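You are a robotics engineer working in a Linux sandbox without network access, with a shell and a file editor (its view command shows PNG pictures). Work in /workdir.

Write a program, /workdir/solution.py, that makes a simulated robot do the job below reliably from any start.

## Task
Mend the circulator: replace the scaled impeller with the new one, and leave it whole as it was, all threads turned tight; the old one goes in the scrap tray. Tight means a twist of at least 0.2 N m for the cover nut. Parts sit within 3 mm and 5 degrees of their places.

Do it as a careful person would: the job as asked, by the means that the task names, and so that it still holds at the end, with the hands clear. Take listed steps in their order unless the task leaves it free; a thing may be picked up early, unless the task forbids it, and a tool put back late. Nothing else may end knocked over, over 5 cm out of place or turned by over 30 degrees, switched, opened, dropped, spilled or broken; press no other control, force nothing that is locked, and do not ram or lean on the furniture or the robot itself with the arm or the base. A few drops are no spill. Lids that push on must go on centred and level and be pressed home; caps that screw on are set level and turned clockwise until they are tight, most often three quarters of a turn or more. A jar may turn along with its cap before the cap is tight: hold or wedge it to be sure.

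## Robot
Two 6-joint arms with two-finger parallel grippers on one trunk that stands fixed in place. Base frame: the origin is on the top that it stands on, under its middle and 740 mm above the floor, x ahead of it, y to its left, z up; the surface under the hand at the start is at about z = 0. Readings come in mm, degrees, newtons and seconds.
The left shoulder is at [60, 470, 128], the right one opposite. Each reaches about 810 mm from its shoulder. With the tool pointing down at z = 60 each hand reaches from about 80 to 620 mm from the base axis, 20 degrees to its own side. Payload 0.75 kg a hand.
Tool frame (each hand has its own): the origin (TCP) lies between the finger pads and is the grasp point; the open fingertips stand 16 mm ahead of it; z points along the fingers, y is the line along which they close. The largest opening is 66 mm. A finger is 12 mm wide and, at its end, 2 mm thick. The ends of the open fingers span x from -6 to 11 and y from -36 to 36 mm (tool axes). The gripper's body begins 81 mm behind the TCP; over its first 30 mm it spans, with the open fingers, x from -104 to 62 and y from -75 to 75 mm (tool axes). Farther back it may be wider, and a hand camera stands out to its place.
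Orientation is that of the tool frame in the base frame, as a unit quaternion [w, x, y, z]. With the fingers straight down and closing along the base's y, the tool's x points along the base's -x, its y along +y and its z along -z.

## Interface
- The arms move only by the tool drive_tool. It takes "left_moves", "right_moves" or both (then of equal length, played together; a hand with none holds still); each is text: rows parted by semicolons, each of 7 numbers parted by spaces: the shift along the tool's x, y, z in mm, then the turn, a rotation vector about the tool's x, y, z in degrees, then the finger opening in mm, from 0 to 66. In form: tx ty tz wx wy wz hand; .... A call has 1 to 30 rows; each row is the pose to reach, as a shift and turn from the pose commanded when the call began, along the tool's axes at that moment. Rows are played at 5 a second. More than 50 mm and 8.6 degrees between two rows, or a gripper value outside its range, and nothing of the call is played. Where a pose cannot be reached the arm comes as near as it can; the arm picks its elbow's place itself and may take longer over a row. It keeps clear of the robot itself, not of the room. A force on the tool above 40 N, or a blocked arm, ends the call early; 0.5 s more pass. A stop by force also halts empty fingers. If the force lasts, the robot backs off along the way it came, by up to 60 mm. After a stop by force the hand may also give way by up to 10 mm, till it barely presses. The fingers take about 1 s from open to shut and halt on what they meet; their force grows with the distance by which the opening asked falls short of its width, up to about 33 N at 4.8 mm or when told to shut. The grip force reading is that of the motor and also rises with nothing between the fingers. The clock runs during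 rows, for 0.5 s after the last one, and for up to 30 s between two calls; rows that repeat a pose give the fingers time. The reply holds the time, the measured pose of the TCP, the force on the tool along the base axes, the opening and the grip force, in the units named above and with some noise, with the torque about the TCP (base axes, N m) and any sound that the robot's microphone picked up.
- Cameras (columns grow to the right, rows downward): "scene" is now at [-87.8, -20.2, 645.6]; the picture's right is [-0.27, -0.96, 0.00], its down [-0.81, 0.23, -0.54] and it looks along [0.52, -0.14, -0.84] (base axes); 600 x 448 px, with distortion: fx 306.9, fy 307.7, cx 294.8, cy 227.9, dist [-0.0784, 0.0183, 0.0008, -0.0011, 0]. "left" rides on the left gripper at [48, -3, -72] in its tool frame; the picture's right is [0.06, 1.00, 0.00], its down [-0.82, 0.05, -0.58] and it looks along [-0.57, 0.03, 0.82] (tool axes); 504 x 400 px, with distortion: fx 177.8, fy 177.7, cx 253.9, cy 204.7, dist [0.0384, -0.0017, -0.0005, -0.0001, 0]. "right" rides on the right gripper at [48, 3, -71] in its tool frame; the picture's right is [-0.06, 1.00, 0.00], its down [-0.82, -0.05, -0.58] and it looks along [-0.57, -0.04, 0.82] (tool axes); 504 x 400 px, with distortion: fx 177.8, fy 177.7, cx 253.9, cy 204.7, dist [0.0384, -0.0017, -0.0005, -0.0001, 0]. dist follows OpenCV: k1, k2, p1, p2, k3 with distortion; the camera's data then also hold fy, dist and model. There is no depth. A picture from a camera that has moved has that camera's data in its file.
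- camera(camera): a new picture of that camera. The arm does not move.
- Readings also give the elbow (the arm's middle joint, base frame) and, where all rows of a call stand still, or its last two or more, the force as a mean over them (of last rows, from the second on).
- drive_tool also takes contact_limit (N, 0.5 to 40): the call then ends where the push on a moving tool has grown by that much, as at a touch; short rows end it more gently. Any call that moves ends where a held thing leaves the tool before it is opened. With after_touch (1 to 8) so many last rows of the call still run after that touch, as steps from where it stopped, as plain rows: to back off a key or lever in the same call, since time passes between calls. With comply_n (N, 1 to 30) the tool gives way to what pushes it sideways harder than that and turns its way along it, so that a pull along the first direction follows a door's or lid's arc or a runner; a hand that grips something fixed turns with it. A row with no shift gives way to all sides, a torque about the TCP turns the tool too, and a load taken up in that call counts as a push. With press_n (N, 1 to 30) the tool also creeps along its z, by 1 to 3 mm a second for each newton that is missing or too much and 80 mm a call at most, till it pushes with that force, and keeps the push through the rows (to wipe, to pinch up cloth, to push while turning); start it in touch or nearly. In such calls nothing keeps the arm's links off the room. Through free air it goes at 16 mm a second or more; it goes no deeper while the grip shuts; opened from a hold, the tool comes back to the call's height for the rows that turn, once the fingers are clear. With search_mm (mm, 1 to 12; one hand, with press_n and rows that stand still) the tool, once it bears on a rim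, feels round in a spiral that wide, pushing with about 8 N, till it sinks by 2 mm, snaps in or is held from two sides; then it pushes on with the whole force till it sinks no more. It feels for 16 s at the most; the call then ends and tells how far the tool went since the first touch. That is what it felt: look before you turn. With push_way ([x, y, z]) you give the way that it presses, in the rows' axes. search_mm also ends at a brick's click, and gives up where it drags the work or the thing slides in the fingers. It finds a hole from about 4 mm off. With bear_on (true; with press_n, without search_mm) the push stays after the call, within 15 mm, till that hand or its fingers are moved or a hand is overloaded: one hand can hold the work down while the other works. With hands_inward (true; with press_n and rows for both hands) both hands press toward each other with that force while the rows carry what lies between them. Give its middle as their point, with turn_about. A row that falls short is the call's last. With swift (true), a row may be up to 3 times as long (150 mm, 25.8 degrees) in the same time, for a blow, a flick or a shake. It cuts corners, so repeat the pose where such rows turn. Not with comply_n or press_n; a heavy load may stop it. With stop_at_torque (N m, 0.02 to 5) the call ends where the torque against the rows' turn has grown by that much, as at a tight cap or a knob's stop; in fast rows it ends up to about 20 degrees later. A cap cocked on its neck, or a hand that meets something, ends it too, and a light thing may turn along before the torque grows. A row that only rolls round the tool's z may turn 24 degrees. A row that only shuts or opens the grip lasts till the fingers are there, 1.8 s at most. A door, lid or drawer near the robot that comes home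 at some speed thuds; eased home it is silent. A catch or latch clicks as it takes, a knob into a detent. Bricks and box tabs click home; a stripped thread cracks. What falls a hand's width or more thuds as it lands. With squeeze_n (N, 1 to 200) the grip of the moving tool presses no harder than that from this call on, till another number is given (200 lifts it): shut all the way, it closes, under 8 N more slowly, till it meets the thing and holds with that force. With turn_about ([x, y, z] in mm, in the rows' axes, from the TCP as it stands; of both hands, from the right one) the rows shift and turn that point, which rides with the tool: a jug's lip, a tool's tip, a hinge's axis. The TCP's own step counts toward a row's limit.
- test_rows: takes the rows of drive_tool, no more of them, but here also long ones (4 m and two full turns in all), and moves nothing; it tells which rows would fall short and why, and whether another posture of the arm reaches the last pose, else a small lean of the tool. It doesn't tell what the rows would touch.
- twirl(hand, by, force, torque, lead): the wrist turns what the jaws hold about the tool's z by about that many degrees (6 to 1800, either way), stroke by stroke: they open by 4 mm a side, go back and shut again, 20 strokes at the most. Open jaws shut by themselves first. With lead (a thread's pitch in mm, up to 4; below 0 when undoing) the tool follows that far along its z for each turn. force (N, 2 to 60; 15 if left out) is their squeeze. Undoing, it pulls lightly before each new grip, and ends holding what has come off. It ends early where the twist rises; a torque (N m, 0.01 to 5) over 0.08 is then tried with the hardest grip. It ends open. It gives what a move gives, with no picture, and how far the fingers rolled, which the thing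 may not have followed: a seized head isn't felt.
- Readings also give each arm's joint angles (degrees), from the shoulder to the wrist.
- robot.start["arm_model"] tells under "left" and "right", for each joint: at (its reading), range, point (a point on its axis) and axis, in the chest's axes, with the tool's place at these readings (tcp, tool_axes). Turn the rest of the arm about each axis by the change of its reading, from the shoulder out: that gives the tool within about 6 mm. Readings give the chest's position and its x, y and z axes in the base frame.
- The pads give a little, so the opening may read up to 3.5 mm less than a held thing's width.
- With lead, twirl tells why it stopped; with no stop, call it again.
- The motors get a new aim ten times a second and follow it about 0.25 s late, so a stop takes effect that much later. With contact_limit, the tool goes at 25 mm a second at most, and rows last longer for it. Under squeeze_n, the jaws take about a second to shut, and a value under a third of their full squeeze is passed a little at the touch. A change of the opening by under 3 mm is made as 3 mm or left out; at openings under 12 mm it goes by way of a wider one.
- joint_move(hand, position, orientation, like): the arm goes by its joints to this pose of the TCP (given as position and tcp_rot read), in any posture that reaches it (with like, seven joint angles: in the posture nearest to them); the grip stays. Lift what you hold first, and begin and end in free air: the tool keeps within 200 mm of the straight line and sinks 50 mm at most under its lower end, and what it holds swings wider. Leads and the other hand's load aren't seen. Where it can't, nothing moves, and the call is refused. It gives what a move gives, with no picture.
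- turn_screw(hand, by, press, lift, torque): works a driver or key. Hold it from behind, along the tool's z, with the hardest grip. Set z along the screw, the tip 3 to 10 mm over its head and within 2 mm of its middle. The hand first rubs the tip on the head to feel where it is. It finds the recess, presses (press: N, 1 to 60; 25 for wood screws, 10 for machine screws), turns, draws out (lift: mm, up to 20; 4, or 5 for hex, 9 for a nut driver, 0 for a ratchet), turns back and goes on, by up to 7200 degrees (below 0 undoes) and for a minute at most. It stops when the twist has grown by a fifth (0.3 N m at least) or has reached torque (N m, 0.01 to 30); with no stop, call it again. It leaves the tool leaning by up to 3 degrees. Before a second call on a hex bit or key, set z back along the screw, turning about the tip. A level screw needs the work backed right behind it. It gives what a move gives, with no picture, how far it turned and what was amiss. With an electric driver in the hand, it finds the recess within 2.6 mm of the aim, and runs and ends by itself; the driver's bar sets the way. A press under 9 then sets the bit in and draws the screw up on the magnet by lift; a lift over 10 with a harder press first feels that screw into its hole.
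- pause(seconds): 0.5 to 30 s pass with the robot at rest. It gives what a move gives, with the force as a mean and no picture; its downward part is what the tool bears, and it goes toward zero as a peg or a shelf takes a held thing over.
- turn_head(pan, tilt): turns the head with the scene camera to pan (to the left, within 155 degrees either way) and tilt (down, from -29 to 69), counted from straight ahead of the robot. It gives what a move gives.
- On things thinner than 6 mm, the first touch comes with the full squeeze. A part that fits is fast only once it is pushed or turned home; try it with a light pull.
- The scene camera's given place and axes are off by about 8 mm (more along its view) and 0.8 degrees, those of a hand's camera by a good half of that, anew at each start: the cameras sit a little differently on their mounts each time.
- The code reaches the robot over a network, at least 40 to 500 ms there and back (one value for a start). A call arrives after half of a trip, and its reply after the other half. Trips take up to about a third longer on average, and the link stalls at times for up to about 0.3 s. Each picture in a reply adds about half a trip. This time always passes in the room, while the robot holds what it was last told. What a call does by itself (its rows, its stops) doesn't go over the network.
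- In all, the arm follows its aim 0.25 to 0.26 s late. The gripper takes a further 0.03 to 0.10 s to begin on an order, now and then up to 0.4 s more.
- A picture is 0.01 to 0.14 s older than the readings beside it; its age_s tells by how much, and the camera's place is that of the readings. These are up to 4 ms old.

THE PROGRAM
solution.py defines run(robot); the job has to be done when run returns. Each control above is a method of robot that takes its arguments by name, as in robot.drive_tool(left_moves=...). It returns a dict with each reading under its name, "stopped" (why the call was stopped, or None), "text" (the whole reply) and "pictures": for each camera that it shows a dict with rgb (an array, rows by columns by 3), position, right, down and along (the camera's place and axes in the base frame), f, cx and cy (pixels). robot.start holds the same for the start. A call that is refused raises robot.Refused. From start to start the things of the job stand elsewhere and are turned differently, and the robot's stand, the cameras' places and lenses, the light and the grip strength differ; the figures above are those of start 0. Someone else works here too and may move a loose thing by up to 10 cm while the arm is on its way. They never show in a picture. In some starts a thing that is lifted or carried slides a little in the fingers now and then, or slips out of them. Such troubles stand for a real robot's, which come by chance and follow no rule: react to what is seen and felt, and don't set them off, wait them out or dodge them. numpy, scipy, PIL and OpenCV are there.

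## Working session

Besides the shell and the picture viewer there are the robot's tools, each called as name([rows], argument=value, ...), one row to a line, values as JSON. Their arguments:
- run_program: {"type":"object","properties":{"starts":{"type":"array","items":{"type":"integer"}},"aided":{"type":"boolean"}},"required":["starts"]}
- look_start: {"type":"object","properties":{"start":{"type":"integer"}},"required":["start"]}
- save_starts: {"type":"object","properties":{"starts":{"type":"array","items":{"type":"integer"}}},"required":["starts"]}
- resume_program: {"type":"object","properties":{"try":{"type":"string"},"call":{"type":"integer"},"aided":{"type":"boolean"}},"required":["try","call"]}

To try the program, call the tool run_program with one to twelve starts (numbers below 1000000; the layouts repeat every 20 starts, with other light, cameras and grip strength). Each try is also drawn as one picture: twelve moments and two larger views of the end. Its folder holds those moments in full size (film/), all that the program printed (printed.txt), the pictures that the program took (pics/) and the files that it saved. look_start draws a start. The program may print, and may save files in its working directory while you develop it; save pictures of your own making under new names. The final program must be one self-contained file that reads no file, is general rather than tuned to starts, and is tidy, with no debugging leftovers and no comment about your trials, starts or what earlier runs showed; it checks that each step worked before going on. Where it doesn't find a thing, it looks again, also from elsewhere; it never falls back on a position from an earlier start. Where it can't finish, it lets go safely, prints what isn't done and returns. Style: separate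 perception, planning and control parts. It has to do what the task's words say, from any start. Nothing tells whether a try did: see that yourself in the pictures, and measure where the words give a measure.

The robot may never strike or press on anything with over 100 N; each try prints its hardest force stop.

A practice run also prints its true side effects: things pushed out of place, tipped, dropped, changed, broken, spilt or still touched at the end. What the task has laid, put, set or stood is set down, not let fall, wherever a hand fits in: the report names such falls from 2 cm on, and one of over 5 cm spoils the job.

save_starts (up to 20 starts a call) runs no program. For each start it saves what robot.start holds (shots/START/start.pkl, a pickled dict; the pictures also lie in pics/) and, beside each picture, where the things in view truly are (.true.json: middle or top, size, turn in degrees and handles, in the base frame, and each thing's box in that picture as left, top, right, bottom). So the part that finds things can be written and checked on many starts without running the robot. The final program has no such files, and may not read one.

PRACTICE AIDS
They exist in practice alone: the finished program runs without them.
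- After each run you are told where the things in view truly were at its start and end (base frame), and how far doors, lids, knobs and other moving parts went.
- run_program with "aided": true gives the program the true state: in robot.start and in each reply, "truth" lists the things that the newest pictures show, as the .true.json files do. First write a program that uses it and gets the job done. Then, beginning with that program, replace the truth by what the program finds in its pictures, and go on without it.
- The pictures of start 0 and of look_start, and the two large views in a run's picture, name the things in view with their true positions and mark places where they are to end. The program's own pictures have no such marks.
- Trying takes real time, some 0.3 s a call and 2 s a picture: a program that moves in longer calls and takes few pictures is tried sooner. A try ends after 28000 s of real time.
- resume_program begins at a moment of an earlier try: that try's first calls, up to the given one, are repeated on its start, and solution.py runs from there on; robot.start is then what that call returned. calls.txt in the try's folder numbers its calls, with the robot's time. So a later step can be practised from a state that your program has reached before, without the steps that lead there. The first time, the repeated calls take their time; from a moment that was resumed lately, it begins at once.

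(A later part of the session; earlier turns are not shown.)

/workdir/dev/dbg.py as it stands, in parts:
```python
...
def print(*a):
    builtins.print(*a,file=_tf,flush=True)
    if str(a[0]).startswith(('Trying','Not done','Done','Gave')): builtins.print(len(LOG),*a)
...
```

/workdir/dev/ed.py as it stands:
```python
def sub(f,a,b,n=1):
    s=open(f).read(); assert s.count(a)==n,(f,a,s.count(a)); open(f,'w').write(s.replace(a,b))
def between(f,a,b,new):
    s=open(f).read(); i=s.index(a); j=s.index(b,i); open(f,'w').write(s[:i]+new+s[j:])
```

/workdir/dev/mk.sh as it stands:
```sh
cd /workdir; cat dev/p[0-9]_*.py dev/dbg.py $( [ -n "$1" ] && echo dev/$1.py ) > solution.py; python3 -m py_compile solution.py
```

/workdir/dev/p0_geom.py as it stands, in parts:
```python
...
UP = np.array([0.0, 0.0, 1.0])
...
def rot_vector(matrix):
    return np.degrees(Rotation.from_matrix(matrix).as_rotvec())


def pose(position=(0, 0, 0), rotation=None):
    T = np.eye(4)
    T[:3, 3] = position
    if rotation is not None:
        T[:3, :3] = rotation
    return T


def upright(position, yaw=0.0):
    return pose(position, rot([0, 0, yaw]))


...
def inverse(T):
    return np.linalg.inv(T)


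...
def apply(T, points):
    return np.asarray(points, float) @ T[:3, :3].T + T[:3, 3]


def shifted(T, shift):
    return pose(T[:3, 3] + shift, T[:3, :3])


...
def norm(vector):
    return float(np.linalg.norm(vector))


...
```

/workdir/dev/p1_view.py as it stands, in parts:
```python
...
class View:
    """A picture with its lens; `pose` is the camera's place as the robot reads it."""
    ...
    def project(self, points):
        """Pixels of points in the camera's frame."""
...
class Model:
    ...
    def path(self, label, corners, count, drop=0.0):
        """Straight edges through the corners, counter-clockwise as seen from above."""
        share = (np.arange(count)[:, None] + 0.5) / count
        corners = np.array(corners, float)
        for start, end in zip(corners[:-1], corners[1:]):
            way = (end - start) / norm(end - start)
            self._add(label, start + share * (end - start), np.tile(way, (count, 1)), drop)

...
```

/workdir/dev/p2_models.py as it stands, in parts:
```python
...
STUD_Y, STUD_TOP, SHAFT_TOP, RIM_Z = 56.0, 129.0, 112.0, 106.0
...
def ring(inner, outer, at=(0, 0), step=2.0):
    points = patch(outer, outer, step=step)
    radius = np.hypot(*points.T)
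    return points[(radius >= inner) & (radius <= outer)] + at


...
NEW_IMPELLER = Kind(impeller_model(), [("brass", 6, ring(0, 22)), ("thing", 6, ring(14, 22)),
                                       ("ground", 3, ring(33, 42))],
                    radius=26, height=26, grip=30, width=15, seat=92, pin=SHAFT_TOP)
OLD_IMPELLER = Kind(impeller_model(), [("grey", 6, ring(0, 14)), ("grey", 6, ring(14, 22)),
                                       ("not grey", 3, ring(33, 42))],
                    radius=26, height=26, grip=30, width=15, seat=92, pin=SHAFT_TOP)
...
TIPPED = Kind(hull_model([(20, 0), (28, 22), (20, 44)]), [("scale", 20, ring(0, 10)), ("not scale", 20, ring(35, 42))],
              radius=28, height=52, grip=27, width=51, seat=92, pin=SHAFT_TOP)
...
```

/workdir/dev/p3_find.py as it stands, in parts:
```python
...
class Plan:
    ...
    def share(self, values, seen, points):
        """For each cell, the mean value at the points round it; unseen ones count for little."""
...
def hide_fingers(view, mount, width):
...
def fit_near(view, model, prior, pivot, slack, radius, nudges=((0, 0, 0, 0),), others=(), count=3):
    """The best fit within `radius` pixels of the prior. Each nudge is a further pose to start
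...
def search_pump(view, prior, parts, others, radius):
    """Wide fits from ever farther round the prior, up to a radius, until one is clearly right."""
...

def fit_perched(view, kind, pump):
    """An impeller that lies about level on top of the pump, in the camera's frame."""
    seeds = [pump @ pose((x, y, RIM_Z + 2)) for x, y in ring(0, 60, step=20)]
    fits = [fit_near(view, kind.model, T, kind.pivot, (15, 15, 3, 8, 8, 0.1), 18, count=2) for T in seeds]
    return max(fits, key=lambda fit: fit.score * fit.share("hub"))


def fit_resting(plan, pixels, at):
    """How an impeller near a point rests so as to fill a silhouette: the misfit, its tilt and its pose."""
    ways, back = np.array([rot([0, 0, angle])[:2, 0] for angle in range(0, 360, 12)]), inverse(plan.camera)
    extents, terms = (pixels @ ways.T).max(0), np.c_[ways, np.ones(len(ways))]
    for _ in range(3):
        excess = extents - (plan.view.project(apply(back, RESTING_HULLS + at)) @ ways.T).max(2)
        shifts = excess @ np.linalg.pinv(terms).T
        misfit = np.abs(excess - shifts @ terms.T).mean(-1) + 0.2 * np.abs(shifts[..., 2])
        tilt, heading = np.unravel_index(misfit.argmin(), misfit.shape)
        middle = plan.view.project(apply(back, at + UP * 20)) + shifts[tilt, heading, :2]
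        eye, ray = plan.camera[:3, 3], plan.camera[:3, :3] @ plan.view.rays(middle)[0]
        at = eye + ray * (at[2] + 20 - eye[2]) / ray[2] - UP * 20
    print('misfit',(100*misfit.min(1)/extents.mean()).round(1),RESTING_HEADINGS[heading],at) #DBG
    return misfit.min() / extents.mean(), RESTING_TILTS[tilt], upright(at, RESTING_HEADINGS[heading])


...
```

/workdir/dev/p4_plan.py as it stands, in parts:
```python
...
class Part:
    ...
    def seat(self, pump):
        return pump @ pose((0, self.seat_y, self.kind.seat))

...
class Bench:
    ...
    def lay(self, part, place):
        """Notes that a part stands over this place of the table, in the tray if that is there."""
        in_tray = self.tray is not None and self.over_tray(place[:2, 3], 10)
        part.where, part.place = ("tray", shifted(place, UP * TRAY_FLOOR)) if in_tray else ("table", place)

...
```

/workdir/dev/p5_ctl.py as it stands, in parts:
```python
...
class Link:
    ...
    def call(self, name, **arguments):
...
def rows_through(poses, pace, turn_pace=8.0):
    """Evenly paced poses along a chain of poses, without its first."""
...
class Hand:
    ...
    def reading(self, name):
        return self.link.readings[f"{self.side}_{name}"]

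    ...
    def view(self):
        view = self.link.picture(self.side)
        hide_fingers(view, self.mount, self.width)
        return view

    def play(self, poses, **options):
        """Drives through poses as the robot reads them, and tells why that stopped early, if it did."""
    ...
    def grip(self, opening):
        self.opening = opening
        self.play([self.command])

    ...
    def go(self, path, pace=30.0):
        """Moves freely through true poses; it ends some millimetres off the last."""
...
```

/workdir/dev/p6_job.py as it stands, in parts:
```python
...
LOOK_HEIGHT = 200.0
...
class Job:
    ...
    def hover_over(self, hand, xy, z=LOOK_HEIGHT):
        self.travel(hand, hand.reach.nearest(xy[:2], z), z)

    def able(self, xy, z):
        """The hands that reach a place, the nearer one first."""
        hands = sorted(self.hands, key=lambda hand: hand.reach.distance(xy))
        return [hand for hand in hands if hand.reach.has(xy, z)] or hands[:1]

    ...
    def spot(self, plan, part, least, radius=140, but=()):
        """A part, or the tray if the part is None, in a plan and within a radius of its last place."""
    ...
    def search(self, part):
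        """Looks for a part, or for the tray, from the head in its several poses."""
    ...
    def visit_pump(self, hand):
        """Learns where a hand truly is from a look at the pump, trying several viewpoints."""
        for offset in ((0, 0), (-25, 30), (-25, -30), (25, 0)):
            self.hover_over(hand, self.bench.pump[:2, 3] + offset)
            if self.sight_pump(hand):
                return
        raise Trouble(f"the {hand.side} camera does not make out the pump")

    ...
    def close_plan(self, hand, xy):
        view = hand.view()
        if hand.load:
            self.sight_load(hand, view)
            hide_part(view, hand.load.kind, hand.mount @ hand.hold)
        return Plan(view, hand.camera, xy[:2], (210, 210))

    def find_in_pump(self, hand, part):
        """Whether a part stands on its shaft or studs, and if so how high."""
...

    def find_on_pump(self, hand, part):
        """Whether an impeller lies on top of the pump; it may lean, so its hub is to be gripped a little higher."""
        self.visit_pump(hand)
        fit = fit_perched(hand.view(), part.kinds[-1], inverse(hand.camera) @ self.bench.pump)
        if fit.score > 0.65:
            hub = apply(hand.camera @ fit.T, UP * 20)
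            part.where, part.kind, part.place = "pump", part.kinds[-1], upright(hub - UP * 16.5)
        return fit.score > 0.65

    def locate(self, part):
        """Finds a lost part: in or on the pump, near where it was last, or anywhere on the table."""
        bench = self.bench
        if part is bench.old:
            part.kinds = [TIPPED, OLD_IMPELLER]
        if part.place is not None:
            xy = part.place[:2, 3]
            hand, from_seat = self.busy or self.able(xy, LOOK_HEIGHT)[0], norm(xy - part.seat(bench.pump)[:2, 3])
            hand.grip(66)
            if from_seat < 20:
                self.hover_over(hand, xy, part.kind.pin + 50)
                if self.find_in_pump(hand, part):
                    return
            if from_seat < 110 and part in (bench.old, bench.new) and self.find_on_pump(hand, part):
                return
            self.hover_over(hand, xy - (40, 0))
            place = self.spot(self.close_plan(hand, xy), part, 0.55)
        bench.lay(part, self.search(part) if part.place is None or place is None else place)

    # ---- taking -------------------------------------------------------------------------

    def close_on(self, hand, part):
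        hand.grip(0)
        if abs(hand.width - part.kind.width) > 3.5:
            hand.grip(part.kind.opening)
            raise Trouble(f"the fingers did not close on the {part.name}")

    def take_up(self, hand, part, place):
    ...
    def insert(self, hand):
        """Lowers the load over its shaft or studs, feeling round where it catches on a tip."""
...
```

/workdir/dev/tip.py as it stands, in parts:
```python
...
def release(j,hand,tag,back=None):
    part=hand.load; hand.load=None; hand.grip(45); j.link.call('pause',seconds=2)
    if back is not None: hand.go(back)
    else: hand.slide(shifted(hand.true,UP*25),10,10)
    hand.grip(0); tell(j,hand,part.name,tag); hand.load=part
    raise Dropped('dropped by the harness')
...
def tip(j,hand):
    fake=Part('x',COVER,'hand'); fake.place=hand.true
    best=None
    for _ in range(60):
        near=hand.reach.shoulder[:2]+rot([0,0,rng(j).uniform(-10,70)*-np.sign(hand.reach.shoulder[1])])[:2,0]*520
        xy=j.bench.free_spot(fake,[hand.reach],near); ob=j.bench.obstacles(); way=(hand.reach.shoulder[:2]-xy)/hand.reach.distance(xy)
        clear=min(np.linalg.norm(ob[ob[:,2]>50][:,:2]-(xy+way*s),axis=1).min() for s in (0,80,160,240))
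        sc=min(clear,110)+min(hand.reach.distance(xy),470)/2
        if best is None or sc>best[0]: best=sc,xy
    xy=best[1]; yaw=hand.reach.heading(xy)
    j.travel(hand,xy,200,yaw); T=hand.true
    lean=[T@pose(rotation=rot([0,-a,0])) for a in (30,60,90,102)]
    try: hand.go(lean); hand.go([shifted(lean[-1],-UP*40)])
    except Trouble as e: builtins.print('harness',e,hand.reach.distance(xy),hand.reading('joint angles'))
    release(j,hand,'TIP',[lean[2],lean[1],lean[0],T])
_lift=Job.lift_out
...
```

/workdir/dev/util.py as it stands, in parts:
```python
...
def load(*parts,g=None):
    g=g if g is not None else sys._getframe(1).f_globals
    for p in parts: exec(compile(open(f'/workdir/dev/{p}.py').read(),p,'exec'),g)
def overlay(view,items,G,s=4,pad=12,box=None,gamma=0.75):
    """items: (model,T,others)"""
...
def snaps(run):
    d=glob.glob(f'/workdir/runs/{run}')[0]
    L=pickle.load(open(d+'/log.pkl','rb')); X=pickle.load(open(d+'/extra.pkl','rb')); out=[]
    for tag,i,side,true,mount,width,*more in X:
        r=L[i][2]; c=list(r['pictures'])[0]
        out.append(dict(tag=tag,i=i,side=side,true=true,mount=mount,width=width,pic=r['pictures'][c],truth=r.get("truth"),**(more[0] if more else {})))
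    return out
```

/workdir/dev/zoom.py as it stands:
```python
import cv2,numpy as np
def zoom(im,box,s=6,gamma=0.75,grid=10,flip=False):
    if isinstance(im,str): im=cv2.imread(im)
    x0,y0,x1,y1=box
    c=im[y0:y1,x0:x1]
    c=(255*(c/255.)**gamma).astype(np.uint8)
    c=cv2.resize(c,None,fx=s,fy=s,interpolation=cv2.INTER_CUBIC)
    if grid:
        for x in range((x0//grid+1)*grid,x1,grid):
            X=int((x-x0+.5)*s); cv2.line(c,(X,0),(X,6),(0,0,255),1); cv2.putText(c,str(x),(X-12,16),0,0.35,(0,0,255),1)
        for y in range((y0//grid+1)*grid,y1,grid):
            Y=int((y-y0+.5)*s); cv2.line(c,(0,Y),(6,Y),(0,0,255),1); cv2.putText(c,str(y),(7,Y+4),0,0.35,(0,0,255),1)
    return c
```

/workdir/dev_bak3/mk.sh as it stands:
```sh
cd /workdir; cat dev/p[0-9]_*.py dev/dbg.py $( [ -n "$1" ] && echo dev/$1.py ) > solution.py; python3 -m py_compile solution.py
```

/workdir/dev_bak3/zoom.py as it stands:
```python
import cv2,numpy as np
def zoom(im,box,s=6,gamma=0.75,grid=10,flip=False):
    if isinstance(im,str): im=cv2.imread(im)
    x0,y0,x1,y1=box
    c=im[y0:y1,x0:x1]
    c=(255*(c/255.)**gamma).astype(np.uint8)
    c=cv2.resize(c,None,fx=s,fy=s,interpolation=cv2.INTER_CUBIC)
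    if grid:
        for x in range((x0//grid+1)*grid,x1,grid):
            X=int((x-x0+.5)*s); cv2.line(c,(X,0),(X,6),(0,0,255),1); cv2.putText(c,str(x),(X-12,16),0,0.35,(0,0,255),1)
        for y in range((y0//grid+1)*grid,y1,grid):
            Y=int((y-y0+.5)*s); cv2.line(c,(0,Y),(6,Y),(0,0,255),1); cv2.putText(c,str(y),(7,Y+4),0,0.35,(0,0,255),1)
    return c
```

run_program(starts=[3001,3003,3008,3012], aided=true)

```text
start 3001: the program ran to its end; ended at 404 s after 221 calls; force stops 0; side effects: mend worn was dropped, not set down; picture: runs/027_start3001/film.png
truly, at the start (base frame, mm): new impeller middle [194.0, -38.0, 13.0], turned 85.0 degrees; pump cover middle [270.0, 100.0, 124.0], turned -90.0 degrees; cover nut middle [270.0, 156.0, 122.0], turned -90.0 degrees; cover nut middle [270.0, 44.0, 122.0], turned -90.0 degrees; scaled impeller middle [270.0, 100.0, 105.0], turned -90.0 degrees; scrap tray top [370.0, -150.0, 4.0], turned -90.0 degrees; leaflet middle [514.0, 253.0, 133.0], turned -106.0 degrees; scrap tray middle [370.0, -150.0, 15.0], turned -90.0 degrees
truly, at the end (base frame, mm): new impeller middle [194.0, -38.0, 13.0], turned 85.0 degrees; pump cover middle [96.0, 183.0, 18.0], turned -95.0 degrees; cover nut middle [202.0, 226.0, 8.0], turned 74.0 degrees; cover nut middle [142.0, 64.0, 8.0], turned -149.0 degrees; scaled impeller middle [394.0, 267.0, 15.0], turned -135.0 degrees; scrap tray top [370.0, -150.0, 4.0], turned -90.0 degrees; leaflet middle [515.0, 252.0, 133.0], turned -106.0 degrees
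harness the left arm was stopped: a pose was out of its reach 313.0942509852265 [30.6, -39.0, 0.0, 151.4, -65.3, 7.2, 65.0]
210 Trying again: the left arm was stopped: a pose was out of its reach.
216 Gave up: the scaled impeller did not get to the tray.
222 Not done: bringing the scaled impeller to the tray.
222 Not done: bringing the new impeller to the pump.

start 3003: the program ran to its end; ended at 457 s after 271 calls; force stops 0; side effects: mend worn was dropped, not set down; picture: runs/027_start3003/film.png
truly, at the start (base frame, mm): new impeller middle [272.0, 188.0, 13.0], turned -5.0 degrees; pump cover middle [220.0, 50.0, 124.0], turned -90.0 degrees; cover nut middle [220.0, 106.0, 122.0], turned -90.0 degrees; cover nut middle [220.0, -6.0, 122.0], turned -90.0 degrees; scaled impeller middle [220.0, 50.0, 105.0], turned -90.0 degrees; scrap tray top [165.0, -194.0, 4.0], turned 148.0 degrees; leaflet middle [454.0, 248.0, 133.0], turned -82.0 degrees; scrap tray middle [165.0, -194.0, 15.0], turned 148.0 degrees
truly, at the end (base frame, mm): new impeller middle [272.0, 188.0, 13.0], turned -5.0 degrees; pump cover middle [235.0, 310.0, 18.0], turned -94.0 degrees; cover nut middle [156.0, 184.0, 8.0], turned 73.0 degrees; cover nut middle [96.0, 111.0, 8.0], turned 178.0 degrees; scaled impeller middle [-7.0, 207.0, 15.0], turned -170.0 degrees; scrap tray top [165.0, -194.0, 4.0], turned 148.0 degrees; leaflet middle [454.0, 248.0, 133.0], turned -82.0 degrees; scrap tray middle [165.0, -194.0, 15.0], turned 148.0 degrees
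212 PERCH scaled impeller -> [(array([-17.,  10., 122.]), 9)]
212 Trying again: dropped by the harness.
229 Trying again: the fingers met something over the scaled impeller.
harness the left arm was stopped: a pose was out of its reach 244.97325062136883 [90.0, -47.0, 0.0, 178.4, -1.5, -46.2, 1.4]
258 Trying again: the left arm was stopped: a pose was out of its reach.
260 Trying again: the left arm was stopped: a pose was out of its reach.
266 Gave up: the scaled impeller did not get to the tray.
272 Not done: bringing the scaled impeller to the tray.
272 Not done: bringing the new impeller to the pump.

start 3008: the program ran to its end; ended at 393 s after 225 calls; force stops 0; side effects: mend worn was dropped, not set down; picture: runs/027_start3008/film.png
truly, at the start (base frame, mm): new impeller middle [157.0, 0.0, 13.0], turned -151.0 degrees; pump cover middle [320.0, 50.0, 124.0], turned -90.0 degrees; cover nut middle [320.0, 106.0, 122.0], turned -90.0 degrees; cover nut middle [320.0, -6.0, 122.0], turned -90.0 degrees; scaled impeller middle [320.0, 50.0, 105.0], turned -90.0 degrees; scrap tray top [345.0, -159.0, 4.0], turned 7.0 degrees; scrap tray middle [345.0, -159.0, 15.0], turned 7.0 degrees; leaflet middle [533.0, 208.0, 133.0], turned -82.0 degrees
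truly, at the end (base frame, mm): new impeller middle [157.0, 0.0, 13.0], turned -151.0 degrees; pump cover middle [149.0, 139.0, 18.0], turned -93.0 degrees; cover nut middle [283.0, 196.0, 8.0], turned 116.0 degrees; cover nut middle [209.0, -73.0, 8.0], turned -166.0 degrees; scaled impeller middle [405.0, 231.0, 15.0], turned -72.0 degrees; scrap tray top [345.0, -159.0, 4.0], turned 7.0 degrees; leaflet middle [534.0, 208.0, 133.0], turned -82.0 degrees; scrap tray middle [345.0, -159.0, 15.0], turned 7.0 degrees
harness the left arm was stopped: a pose was out of its reach 294.0986399152502 [28.4, -44.8, 0.0, 154.6, 51.4, 7.8, -50.9]
215 Trying again: the left arm was stopped: a pose was out of its reach.
220 Gave up: the scaled impeller did not get to the tray.
226 Not done: bringing the scaled impeller to the tray.
226 Not done: bringing the new impeller to the pump.

start 3012: the program ran to its end; ended at 592 s after 370 calls; force stops 0; side effects: none; picture: runs/027_start3012/film.png
truly, at the start (base frame, mm): new impeller middle [147.0, -162.0, 13.0], turned 53.0 degrees; pump cover middle [320.0, 50.0, 124.0], turned -90.0 degrees; cover nut middle [320.0, 106.0, 122.0], turned -90.0 degrees; cover nut middle [320.0, -6.0, 122.0], turned -90.0 degrees; scaled impeller middle [320.0, 50.0, 105.0], turned -90.0 degrees; scrap tray top [390.0, -86.0, 4.0], turned 3.0 degrees; scrap tray middle [390.0, -86.0, 15.0], turned 3.0 degrees; leaflet middle [564.0, 220.0, 133.0], turned -92.0 degrees
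truly, at the end (base frame, mm): new impeller middle [147.0, -162.0, 13.0], turned 53.0 degrees; pump cover middle [143.0, 83.0, 18.0], turned -95.0 degrees; cover nut middle [325.0, 205.0, 8.0], turned 90.0 degrees; cover nut middle [202.0, -22.0, 8.0], turned 170.0 degrees; scaled impeller middle [298.0, 38.0, 122.0], turned -91.0 degrees; scrap tray top [390.0, -86.0, 4.0], turned 3.0 degrees; leaflet middle [564.0, 220.0, 133.0], turned -92.0 degrees
235 PERCH scaled impeller -> [(array([-23., -19., 122.]), 9)]
235 Trying again: dropped by the harness.
258 Trying again: there is no room for the fingers round the scaled impeller.
274 Trying again: there is no room for the fingers round the scaled impeller.
293 Trying again: there is no room for the fingers round the scaled impeller.
314 Trying again: there is no room for the fingers round the scaled impeller.
332 Trying again: there is no room for the fingers round the scaled impeller.
349 Trying again: there is no room for the fingers round the scaled impeller.
366 Trying again: there is no room for the fingers round the scaled impeller.
366 Gave up: the scaled impeller did not get to the tray.
371 Not done: bringing the scaled impeller to the tray.
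371 Not done: bringing the new impeller to the pump.
```

```bash
cd /workdir && for r in 027_start3012 027_start3003; do echo == $r; awk '/dropped by the harness/{c++} c>=1' runs/$r/trace.txt | grep -v "fit_standing\|misfit" | cut -c1-200 | head -22; done; grep fit_perched runs/027_start3012/trace.txt
cat > dev/r11.py <<'E'
from util import *
load('p0_geom','p1_view','p2_models','p3_find','p4_plan','p5_ctl','p6_job')
ims=[]
def test(s,kind,tag):
    v=View(s['pic']); hide_fingers(v,s['mount'],s['width']); cam=s['true']@inverse(s['mount'])
    P=inverse(cam)@s['pump']
    t=time.time(); f=fit_perched(v,kind,P); d=inverse(P)@f.T
    print(tag,s['i'],s['tag'],s['width'],(s['true'][:3,3]-s['pump'][:3,3]).round(),'fit',round(f.score,2),f.count,[float(round(f.share(l),2)) for l in('hub','bore','disc')],d[:3,3].round(1),rot_vector(d[:3,:3]).round(),round(time.time()-t,1))
    c=v.project(apply(P,UP*106)).astype(int)
    ims.append(cv2.resize(overlay(v,[(kind.model,f.T,())],globals(),s=3,box=(c[0]-90,max(c[1]-90,0),c[0]+90,c[1]+90)),(400,400)))
for run,kind in (('027_start3012',OLD_IMPELLER),('027_start3003',OLD_IMPELLER)):
    for s in [s for s in snaps(run) if s['tag']=='find_on_pump'][:3]: test(s,kind,run)
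while len(ims)%3: ims.append(ims[0]*0)
cv2.imwrite('/workdir/tmp/m.png',np.vstack([np.hstack(ims[i:i+3]) for i in range(0,len(ims),3)]))
E
python3 dev/r11.py
```

```text
== 027_start3012
  TROUBLE 235  take_from_pump left scaled impeller[321.  57.  92.] dropped by the harness
Trying again: dropped by the harness.
[235 t398] recover 
   240  slide [300.7  45.7 229.7]@2 10 10 -> True at [300.8  46.  229.4] 2 w49.0 F[-8.2, 13.7, -6.7]
[241 t406] stage scaled impeller[301.  45. 161.] tray
[241 t406]  locate scaled impeller[301.  45. 161.]
   242    travel left [321.  57.] 200.0 -> None at [321.7  53.9 191.9] 2 w65.9 F[9.2, -15.0, 3.9]
      fit_pump 243 0.74 n499 d[ 0.1 -0.6 -0.1] [-0.1 -0.  -0.3]
      fit_perched 244 0.65 n106 d[-20.1 -11.3 110.6] [-1.4 -0.8 -0. ]
   244   find_on_pump left scaled impeller[301.  45. 161.] -> False at [321.6  54.4 191.9] 3 w65.9 F[9.2, -15.0, 3.9]
   245   travel left [261.  45.] 200.0 -> None at [264.1  42.6 192.3] 0 w65.9 F[7.3, -14.2, 2.9]
   246   spot . scaled impeller[301.  45. 161.] 0.6 -> None 
[247 t413]   search scaled impeller[301.  45. 161.]
   247    travel left [250. 442.] 330 0 -> None at [249.5 442.  324.6] -0 w65.9 F[0.0, 0.2, -5.3]
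   249    spot . scaled impeller[301.  45. 161.] 0.6 inf () -> None 
   251    spot . scaled impeller[301.  45. 161.] 0.6 inf () -> None 
   253    spot . scaled impeller[301.  45. 161.] 0.6 inf () -> [365.5  50.7   0. ]@0 
[255 t426]  take_from_table left scaled impeller[365.  51.   0.]
   256   travel left [365.  51.] 200.0 -> None at [366.4  52.4 199.6] 1 w65.9 F[-10.6, 16.2, -7.8]
   257   spot . scaled impeller[365.  51.   0.] 0.5 -> None 
  TROUBLE 258  take_from_table left scaled impeller[365.  51.   0.] there is no room for the fingers round the scaled impeller
Trying again: there is no room for the fingers round the scaled impeller.
== 027_start3003
  TROUBLE 212  take_from_pump left scaled impeller[223.  58.  92.] dropped by the harness
Trying again: dropped by the harness.
[212 t346] recover 
   217  slide [216.9  65.5 231.4]@1 10 10 -> True at [216.9  66.7 231.1] 1 w49.0 F[-4.4, 10.6, -5.3]
[218 t354] stage scaled impeller[216.  66. 161.] tray
[218 t354]  locate scaled impeller[216.  66. 161.]
   219   travel left [216.  66.] 162.0 -> None at [218.3  67.2 166.4] 51 w65.9 F[1.0, -0.6, 4.5]
      fit_pump 220 0.77 n507 d[-0.1  0.3 -0.3] [ 0.1 -0.1 -0.1]
[221 t358]  take_from_pump left scaled impeller[223.  56.  97.]
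   222   travel left [223.  56.] 153.0 1.4 -> None at [222.6  56.7 156.3] 2 w33.1 F[-1.8, 4.0, 0.3]
      fit_pump 223 0.75 n429 d[-0.2  0.2 -0.4] [-0.1  0.1 -0. ]
   228   slide [222.5  55.8 127. ]@1 8 -> False at [222.3  54.9 154.1] 1 w33.1 F[0.4, 1.1, 2.4]
  TROUBLE 229  take_from_pump left scaled impeller[223.  56.  97.] the fingers met something over the scaled impeller
Trying again: the fingers met something over the scaled impeller.
[229 t368] recover 
   234  slide [222.8  53.7 193.6]@1 10 10 -> True at [221.5  53.3 194.2] 1 w49.0 F[1.2, -3.4, -2.9]
[235 t374] stage scaled impeller[223.  56.  97.] tray
[235 t374]  locate scaled impeller[223.  56.  97.]
   236   travel left [223.  56.] 162.0 -> None at [222.9  56.3 164.5] -48 w65.9 F[2.9, -3.5, 2.8]
      fit_pump 237 0.71 n469 d[ 0.1 -0.3  0.6] [-0.1  0.1 -0.1]
   238    travel left [223.  58.] 200.0 -> None at [221.3  58.5 193.2] 1 w65.9 F[-1.4, 2.4, -2.6]
      fit_pump 239 0.78 n521 d[ 0.1 -0.2 -0.4] [ 0.1 -0.  -0. ]
      fit_perched 244 0.65 n106 d[-20.1 -11.3 110.6] [-1.4 -0.8 -0. ]
      fit_perched 264 0.64 n105 d[-20.  -11.3 110.1] [-2.4 -1.7  0. ]
      fit_perched 281 0.65 n106 d[-20.  -11.3 110.4] [-1.1 -0.3 -0. ]
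      fit_perched 300 0.64 n105 d[-20.  -11.4 110.5] [-1.3 -0.8 -0. ]
      fit_perched 320 0.63 n104 d[-20.  -11.4 110.1] [-1.8 -1.3 -0. ]
      fit_perched 339 0.62 n102 d[-19.9 -11.3 109.8] [-1.9 -1.3 -0. ]
      fit_perched 356 0.60 n98 d[-24.5 -13.8 108.8] [-0.2  3.2  0. ]
027_start3012 244 find_on_pump 65.9 [  1.  -2. 192.] fit 0.65 106 [0.49, 0.37, 0.83] [-20.1 -11.3 110.6] [-1. -1. -0.] 1.7
027_start3012 264 find_on_pump 65.9 [  2.  -1. 191.] fit 0.64 105 [0.51, 0.33, 0.82] [-20.  -11.3 110.1] [-2. -2.  0.] 1.5
027_start3012 281 find_on_pump 65.9 [  3.  -3. 191.] fit 0.65 106 [0.51, 0.33, 0.83] [-20.  -11.3 110.4] [-1. -0. -0.] 1.6
027_start3003 240 find_on_pump 65.9 [ -2.   1. 194.] fit 0.82 135 [0.78, 0.93, 0.81] [-14.3  19.7 109.7] [-6. -6.  0.] 1.5
```

View /workdir/tmp/m.png

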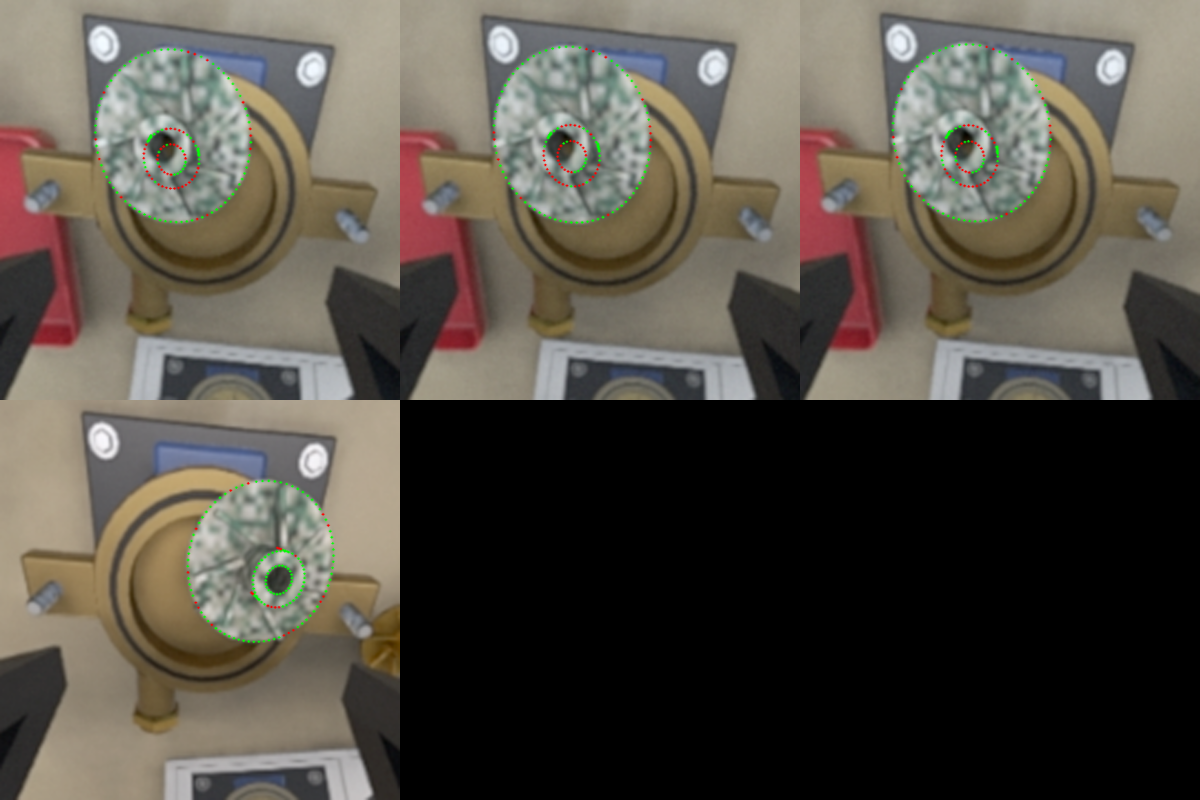

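```bash
cd /workdir && python3 - <<'E'
import sys; sys.path.insert(0,'dev')
from ed import *
f='dev/p3_find.py'
between(f,'def fit_perched','def fit_resting','''def fit_fallen(view, kind, pump):
    """An impeller that has fallen back into the pump or lies on top of it, in the camera's frame."""
    slack, places = (15, 15, 3, 8, 8, 0.1), [(0, 0, kind.seat), *((x, y, RIM_Z + 3) for x, y in ring(0, 60, step=20))]
    fits = [fit_near(view, kind.model, pump @ pose(place), UP * 3, slack, 18, count=2) for place in places]
    leans = [(0, x, y, 0) for x, y in ring(0, 10, step=5)]
    fits = [fit_near(view, kind.model, fit.T, UP * 3, slack, 3, leans, count=5)
            for fit in [fits[0], *sorted(fits, key=lambda fit: -fit.score)[:4]]]
    return max(fits, key=lambda fit: fit.score * fit.share("hub"))


''')
f='dev/p6_job.py'
between(f,'    def find_on_pump','    # ---- taking','''    def find_on_pump(self, hand, part):
        """Whether an impeller lies in or on the pump; it may lean, so its hub is to be gripped a little higher."""
        self.visit_pump(hand)
        fit = fit_fallen(hand.view(), part.kinds[-1], inverse(hand.camera) @ self.bench.pump)
        if fit.score > 0.62:
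            hub = apply(hand.camera @ fit.T, UP * 20)
            part.where, part.kind, part.place = "pump", part.kinds[-1], upright(hub - UP * 16.5)
        return fit.score > 0.62

    def locate(self, part):
        """Finds a lost part: in or on the pump, near where it was last, or anywhere on the table."""
        bench = self.bench
        if part is bench.old:
            part.kinds = [TIPPED, OLD_IMPELLER]
        if part.place is not None:
            xy = part.place[:2, 3]
            hand, from_seat = self.busy or self.able(xy, LOOK_HEIGHT)[0], norm(xy - part.seat(bench.pump)[:2, 3])
            hand.grip(66)
            if part in (bench.old, bench.new):
                if from_seat < 110 and self.find_on_pump(hand, part):
                    return
            elif from_seat < 20:
                self.hover_over(hand, xy, part.kind.pin + 50)
                if self.find_in_pump(hand, part):
                    return
            self.hover_over(hand, xy - (40, 0))
            place = self.spot(self.close_plan(hand, xy), part, 0.55)
        bench.lay(part, self.search(part) if part.place is None or place is None else place)

''')
sub('dev/dbg.py','fit_perched','fit_fallen')
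E
cat > dev/r11.py <<'E'
from util import *
load('p0_geom','p1_view','p2_models','p3_find','p4_plan','p5_ctl','p6_job')
def test(s,kind,tag):
    v=View(s['pic']); hide_fingers(v,s['mount'],s['width']); cam=s['true']@inverse(s['mount'])
    P=search_pump(v,inverse(cam)@s['pump'],[],[],0).T
    t=time.time(); f=fit_fallen(v,kind,P); d=inverse(P)@f.T
    print(tag,s['i'],s['tag'],s['width'],(s['true'][:3,3]-s['pump'][:3,3]).round(),'fit',round(f.score,2),f.count,[float(round(f.share(l),2)) for l in('hub','bore','disc')],d[:3,3].round(1),rot_vector(d[:3,:3]).round(),round(time.time()-t,1))
for run,kind in (('027_start3012',OLD_IMPELLER),('027_start3003',OLD_IMPELLER),('026_start3002',NEW_IMPELLER),('026_start3000',NEW_IMPELLER),('026_start3005',NEW_IMPELLER),('026_start3010',NEW_IMPELLER)):
    for s in [s for s in snaps(run) if s['tag']=='find_on_pump'][:2]: test(s,kind,run)
print('seated')
for run in ('013_start2001','013_start2102','013_start2203','013_start2304','013_start2405','013_start2506','013_start2608'):
    S=[s for s in snaps(run) if s['hold'] is None and norm(s['true'][:2,3]-s['pump'][:2,3])<70 and s['true'][2,3]>135 and not any(w=='pump' and n=='cover' for n,w,p in s['parts'])]
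    for name,kind in (('scaled impeller',OLD_IMPELLER),('new impeller',NEW_IMPELLER)):
        for s in [s for s in S if any(w=='pump' and n==name for n,w,p in s['parts'])][:1]: test(s,kind,run[9:]+name[:3])
print('empty')
for d in sorted(glob.glob('/workdir/runs/01[34]_*')):
    run=d.split('/')[-1]
    S=[s for s in snaps(run) if s['hold'] is None and not any(w=='pump' for n,w,p in s['parts']) and norm(s['true'][:2,3]-s['pump'][:2,3])<90 and s['true'][2,3]>150]
    for s in S[:1]: test(s,NEW_IMPELLER,run)
E
python3 dev/r11.py
```

```text
027_start3012 244 find_on_pump 65.9 [  1.  -2. 192.] fit 0.87 143 [0.8, 0.93, 0.89] [-20.2 -11.5 110.3] [ 5. -7.  0.] 2.1
027_start3012 264 find_on_pump 65.9 [  2.  -1. 191.] fit 0.84 137 [0.8, 0.93, 0.82] [-20.1 -11.5 110.2] [ 5. -7.  0.] 2.1
027_start3003 240 find_on_pump 65.9 [ -2.   1. 194.] fit 0.82 134 [0.78, 0.93, 0.8] [-14.   19.3 109.9] [-6. -6. -0.] 1.8
026_start3002 307 find_on_pump 66.1 [ -1.   3. 190.] fit 0.84 138 [0.87, 0.93, 0.78] [  4.1  21.4 106.7] [-8.  1.  0.] 2.0
026_start3002 332 find_on_pump 65.8 [ -1.   3. 191.] fit 0.8 131 [0.8, 0.93, 0.75] [  1.7  12.2 111.3] [-10.   2.  -0.] 2.0
026_start3000 309 find_on_pump 66.0 [  8.   0. 190.] fit 0.87 142 [0.85, 0.93, 0.84] [ 18.9   3.7 109.7] [-3. 10. -0.] 2.0
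026_start3005 307 find_on_pump 65.9 [ -2.   0. 198.] fit 0.88 144 [0.69, 0.93, 0.98] [-20.2  -3.9 110.4] [ 3. -8.  0.] 2.0
026_start3010 270 find_on_pump 66.0 [  3.  -4. 194.] fit 0.89 146 [0.87, 0.93, 0.88] [ -2.1 -20.4 108.6] [ 8. -2.  1.] 1.9
seated
2001sca 189 sight_pump 33.0 [ -2.   2. 149.] fit 0.84 127 [0.85, 0.81, 0.83] [-0.6 -0.1 92.4] [-0.  1.  0.] 1.8
2001new 324 find_in_pump 32.8 [  3.   2. 148.] fit 0.9 139 [0.85, 0.93, 0.91] [ 0.2 -0.  91.4] [-0.  0.  0.] 1.7
2102sca 222 sight_pump 33.0 [  4.   0. 141.] fit 0.81 123 [0.84, 0.89, 0.76] [ 0.  -0.2 93.2] [-1. -1.  0.] 1.7
2102new 293 find_in_pump 33.0 [ -0.   1. 148.] fit 0.85 129 [0.84, 0.93, 0.83] [-0.1 -0.4 92.2] [-0. -0.  0.] 1.8
2203sca 203 sight_pump 33.0 [ -2.   1. 148.] fit 0.85 128 [0.82, 0.93, 0.84] [ 0.2 -0.1 92.1] [-0. -0.  0.] 1.7
2203new 303 find_in_pump 33.0 [  1.  -1. 147.] fit 0.9 137 [0.85, 0.93, 0.92] [ 0.2 -0.  91.9] [-0.  0.  0.] 1.4
2304sca 190 sight_pump 33.1 [ -2.   2. 148.] fit 0.85 126 [0.85, 0.93, 0.79] [ 0.4 -0.2 92.6] [-1. -1.  0.] 1.6
2304new 331 find_in_pump 33.1 [  1.  -2. 147.] fit 0.92 140 [0.91, 0.93, 0.9] [ 0.5 -0.4 91.6] [-0.  0. -0.] 1.6
2405sca 185 sight_pump 32.9 [  3.  -3. 144.] fit 0.82 125 [0.84, 0.89, 0.76] [-0.9 -0.2 93.3] [-1.  1.  0.] 1.8
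2405new 259 find_in_pump 32.7 [  0.  -0. 149.] fit 0.86 134 [0.89, 0.93, 0.81] [-0.8 -0.2 92.9] [0. 0. 0.] 1.6
2506sca 202 sight_pump 33.0 [  1.  -3. 147.] fit 0.85 130 [0.84, 0.93, 0.82] [-0.  -0.  92.4] [-0. -0. -0.] 1.8
2506new 280 find_in_pump 32.8 [  0.   0. 148.] fit 0.87 133 [0.82, 0.93, 0.88] [ 0.2 -0.2 91.9] [ 0.  0. -0.] 1.7
2608sca 182 sight_pump 32.6 [ -2.   1. 147.] fit 0.83 123 [0.8, 0.89, 0.81] [-0.3 -0.1 92.4] [-0.  1. -0.] 1.6
2608new 290 find_in_pump 33.0 [  1.   1. 149.] fit 0.9 141 [0.93, 0.93, 0.87] [-0.5 -0.2 92.6] [-0.  1.  0.] 1.4
empty
013_start2203 234 sight_pump 66.0 [ -6. -33. 201.] fit 0.51 84 [0.33, 0.07, 0.77] [ -7.3  -2.6 111.4] [10. -2.  0.] 1.7
013_start2304 221 sight_pump 65.9 [-30. -85. 200.] fit 0.63 37 [0.0, 0.0, 0.66] [-0.6 -2.7 94. ] [-3.  1.  0.] 1.5
014_start3001 239 sight_pump 66.0 [-28. -85. 201.] fit 0.66 44 [0.33, 0.0, 0.68] [ 1.6  6.5 93.7] [ 8. -0.  0.] 1.7
014_start3002 257 close_plan 66.1 [ -4. -85. 195.] fit 0.45 74 [0.38, 0.11, 0.6] [-0.  -2.7 95.3] [8. 5. 0.] 1.6
014_start3003 244 sight_pump 65.9 [ -7. -33. 202.] fit 0.52 85 [0.33, 0.15, 0.76] [ -6.9  -3.5 111.1] [ 9. -0.  0.] 1.8
014_start3012 233 sight_pump 65.9 [-30. -63. 200.] fit 0.51 69 [0.58, 0.78, 0.29] [ 83.6   4.3 110.8] [ 1. -5.  0.] 1.6
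014_start3014 229 sight_pump 66.0 [-11. -59. 202.] fit 0.49 72 [0.27, 0.11, 0.82] [ -3.7  -2.  110.5] [ 4. -3. -0.] 1.7
```

```bash
cd /workdir && python3 - <<'E'
import sys; sys.path.insert(0,'dev')
from ed import *
f='dev/p6_job.py'
sub(f,'''        if fit.score > 0.62:
            hub = apply(hand.camera @ fit.T, UP * 20)
            part.where, part.kind, part.place = "pump", part.kinds[-1], upright(hub - UP * 16.5)
        return fit.score > 0.62
''','''        if fit.score < 0.65 or fit.share("hub") < 0.55:
            return False
        hub = apply(hand.camera @ fit.T, UP * 20)
        part.where, part.kind, part.place = "pump", part.kinds[-1], upright(hub - UP * 16.5)
        return True
''')
f='dev/tip.py'
sub(f,"    if back is not None: hand.go(back)\n","""    if back is not None:
        hand.play(rows_through([hand.command,shifted(hand.read,UP*40)],20)); j.link.call('joint_move',hand=hand.side,**back); hand.command=hand.read
""")
sub(f,"    lean=[T@pose","    back=dict(position=hand.reading('position'),orientation=hand.reading('tcp_rot'),like=hand.reading('joint angles'))\n    lean=[T@pose")
sub(f,"[lean[2],lean[1],lean[0],T]","back")
E
sh dev/mk.sh tip
```

```text
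(no output)
```

run_program(starts=[3001,3003,3008,3012], aided=true)

```text
start 3001: the program ran to its end; ended at 616 s after 369 calls; force stops 0; side effects: mend worn was dropped, not set down; picture: runs/028_start3001/film.png
truly, at the start (base frame, mm): new impeller middle [194.0, -38.0, 13.0], turned 85.0 degrees; pump cover middle [270.0, 100.0, 124.0], turned -90.0 degrees; cover nut middle [270.0, 156.0, 122.0], turned -90.0 degrees; cover nut middle [270.0, 44.0, 122.0], turned -90.0 degrees; scaled impeller middle [270.0, 100.0, 105.0], turned -90.0 degrees; scrap tray top [370.0, -150.0, 4.0], turned -90.0 degrees; leaflet middle [514.0, 253.0, 133.0], turned -106.0 degrees; scrap tray middle [370.0, -150.0, 15.0], turned -90.0 degrees
truly, at the end (base frame, mm): new impeller middle [194.0, -38.0, 13.0], turned 85.0 degrees; pump cover middle [96.0, 182.0, 18.0], turned -91.0 degrees; cover nut middle [202.0, 226.0, 8.0], turned 87.0 degrees; cover nut middle [142.0, 63.0, 8.0], turned -144.0 degrees; scaled impeller middle [410.0, 278.0, 15.0], turned -119.0 degrees; scrap tray top [370.0, -150.0, 4.0], turned -90.0 degrees; leaflet middle [516.0, 252.0, 133.0], turned -106.0 degrees
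harness the left arm was stopped: a pose was out of its reach 313.0942509852265 [31.1, -38.0, 0.0, 151.0, -65.4, 7.5, 65.4]
209 TIP scaled impeller -> [(array([135., 178.,  15.]), 138)]
209 Trying again: dropped by the harness.
242 Trying again: there is no room for the fingers round the scaled impeller.
271 Trying again: there is no room for the fingers round the scaled impeller.
282 Trying again: there is no room for the fingers round the scaled impeller.
311 Trying again: the scaled impeller was not found.
335 Trying again: the scaled impeller was not found.
341 Trying again: there is no room for the fingers round the scaled impeller.
370 Trying again: the scaled impeller was not found.
370 Gave up: the scaled impeller did not get to the tray.
370 Not done: bringing the scaled impeller to the tray.
370 Not done: bringing the new impeller to the pump.

start 3003: the program ran to its end; ended at 657 s after 442 calls; force stops 0; side effects: none; picture: runs/028_start3003/film.png
truly, at the start (base frame, mm): new impeller middle [272.0, 188.0, 13.0], turned -5.0 degrees; pump cover middle [220.0, 50.0, 124.0], turned -90.0 degrees; cover nut middle [220.0, 106.0, 122.0], turned -90.0 degrees; cover nut middle [220.0, -6.0, 122.0], turned -90.0 degrees; scaled impeller middle [220.0, 50.0, 105.0], turned -90.0 degrees; scrap tray top [165.0, -194.0, 4.0], turned 148.0 degrees; leaflet middle [454.0, 248.0, 133.0], turned -82.0 degrees; scrap tray middle [165.0, -194.0, 15.0], turned 148.0 degrees
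truly, at the end (base frame, mm): new impeller middle [220.0, 50.0, 105.0], turned -94.0 degrees; pump cover middle [235.0, 310.0, 18.0], turned -94.0 degrees; cover nut middle [157.0, 185.0, 8.0], turned 71.0 degrees; cover nut middle [96.0, 112.0, 8.0], turned 179.0 degrees; scaled impeller middle [167.0, -189.0, 19.0], turned -136.0 degrees; scrap tray top [165.0, -194.0, 4.0], turned 148.0 degrees; leaflet middle [454.0, 248.0, 133.0], turned -82.0 degrees; scrap tray middle [165.0, -194.0, 15.0], turned 148.0 degrees
215 PERCH scaled impeller -> [(array([-15.,  12., 122.]), 9)]
215 Trying again: dropped by the harness.
harness the left arm was stopped: a pose was out of its reach 244.97325062136883 [89.1, -44.8, 0.0, 178.3, -2.1, -49.3, 2.3]
244 TIP scaled impeller -> [(array([-194.,  203.,   15.]), 138)]
244 Trying again: dropped by the harness.
377 PERCH new impeller -> [(array([ 17., -12., 122.]), 9)]
377 Trying again: dropped by the harness.
443 Done: the new impeller is in, the nuts are tight and the old impeller is in the scrap tray.

start 3008: the program ran to its end; ended at 609 s after 398 calls; force stops 0; side effects: none; picture: runs/028_start3008/film.png
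truly, at the start (base frame, mm): new impeller middle [157.0, 0.0, 13.0], turned -151.0 degrees; pump cover middle [320.0, 50.0, 124.0], turned -90.0 degrees; cover nut middle [320.0, 106.0, 122.0], turned -90.0 degrees; cover nut middle [320.0, -6.0, 122.0], turned -90.0 degrees; scaled impeller middle [320.0, 50.0, 105.0], turned -90.0 degrees; scrap tray top [345.0, -159.0, 4.0], turned 7.0 degrees; scrap tray middle [345.0, -159.0, 15.0], turned 7.0 degrees; leaflet middle [533.0, 208.0, 133.0], turned -82.0 degrees
truly, at the end (base frame, mm): new impeller middle [320.0, 50.0, 105.0], turned -152.0 degrees; pump cover middle [149.0, 138.0, 18.0], turned -93.0 degrees; cover nut middle [284.0, 197.0, 8.0], turned 115.0 degrees; cover nut middle [209.0, -74.0, 8.0], turned -163.0 degrees; scaled impeller middle [347.0, -157.0, 17.0], turned -44.0 degrees; scrap tray top [345.0, -159.0, 4.0], turned 7.0 degrees; leaflet middle [533.0, 208.0, 133.0], turned -82.0 degrees; scrap tray middle [345.0, -159.0, 15.0], turned 7.0 degrees
harness the left arm was stopped: a pose was out of its reach 294.0986399152502 [27.7, -44.1, 0.0, 154.5, 55.3, 8.1, -55.2]
214 TIP scaled impeller -> [(array([102.,  83.,  13.]), 0)]
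214 Trying again: dropped by the harness.
341 PERCH new impeller -> [(array([ 19.,  22., 122.]), 9)]
341 Trying again: dropped by the harness.
399 Done: the new impeller is in, the nuts are tight and the old impeller is in the scrap tray.

start 3012: the program ran to its end; ended at 518 s after 337 calls; force stops 0; side effects: mend worn was dropped, not set down; picture: runs/028_start3012/film.png
truly, at the start (base frame, mm): new impeller middle [147.0, -162.0, 13.0], turned 53.0 degrees; pump cover middle [320.0, 50.0, 124.0], turned -90.0 degrees; cover nut middle [320.0, 106.0, 122.0], turned -90.0 degrees; cover nut middle [320.0, -6.0, 122.0], turned -90.0 degrees; scaled impeller middle [320.0, 50.0, 105.0], turned -90.0 degrees; scrap tray top [390.0, -86.0, 4.0], turned 3.0 degrees; scrap tray middle [390.0, -86.0, 15.0], turned 3.0 degrees; leaflet middle [564.0, 220.0, 133.0], turned -92.0 degrees
truly, at the end (base frame, mm): new impeller middle [147.0, -162.0, 13.0], turned 53.0 degrees; pump cover middle [142.0, 83.0, 18.0], turned -95.0 degrees; cover nut middle [355.0, 203.0, 8.0], turned 3.0 degrees; cover nut middle [204.0, -23.0, 8.0], turned 168.0 degrees; scaled impeller middle [459.0, 315.0, 15.0], turned -58.0 degrees; scrap tray top [390.0, -86.0, 4.0], turned 3.0 degrees; leaflet middle [565.0, 219.0, 133.0], turned -92.0 degrees
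228 PERCH scaled impeller -> [(array([-21., -20., 122.]), 9)]
228 Trying again: dropped by the harness.
harness the left arm was stopped: a pose was out of its reach 320.53386891247544 [21.3, -36.1, 0.0, 149.2, 35.6, 6.3, -35.4]
261 TIP scaled impeller -> [(array([138., 258.,  15.]), 140)]
261 Trying again: dropped by the harness.
273 Trying again: there is no room for the fingers round the scaled impeller.
284 Trying again: there is no room for the fingers round the scaled impeller.
296 Trying again: there is no room for the fingers round the scaled impeller.
308 Trying again: there is no room for the fingers round the scaled impeller.
320 Trying again: there is no room for the fingers round the scaled impeller.
331 Trying again: there is no room for the fingers round the scaled impeller.
331 Gave up: the scaled impeller did not get to the tray.
338 Not done: bringing the scaled impeller to the tray.
338 Not done: bringing the new impeller to the pump.
```

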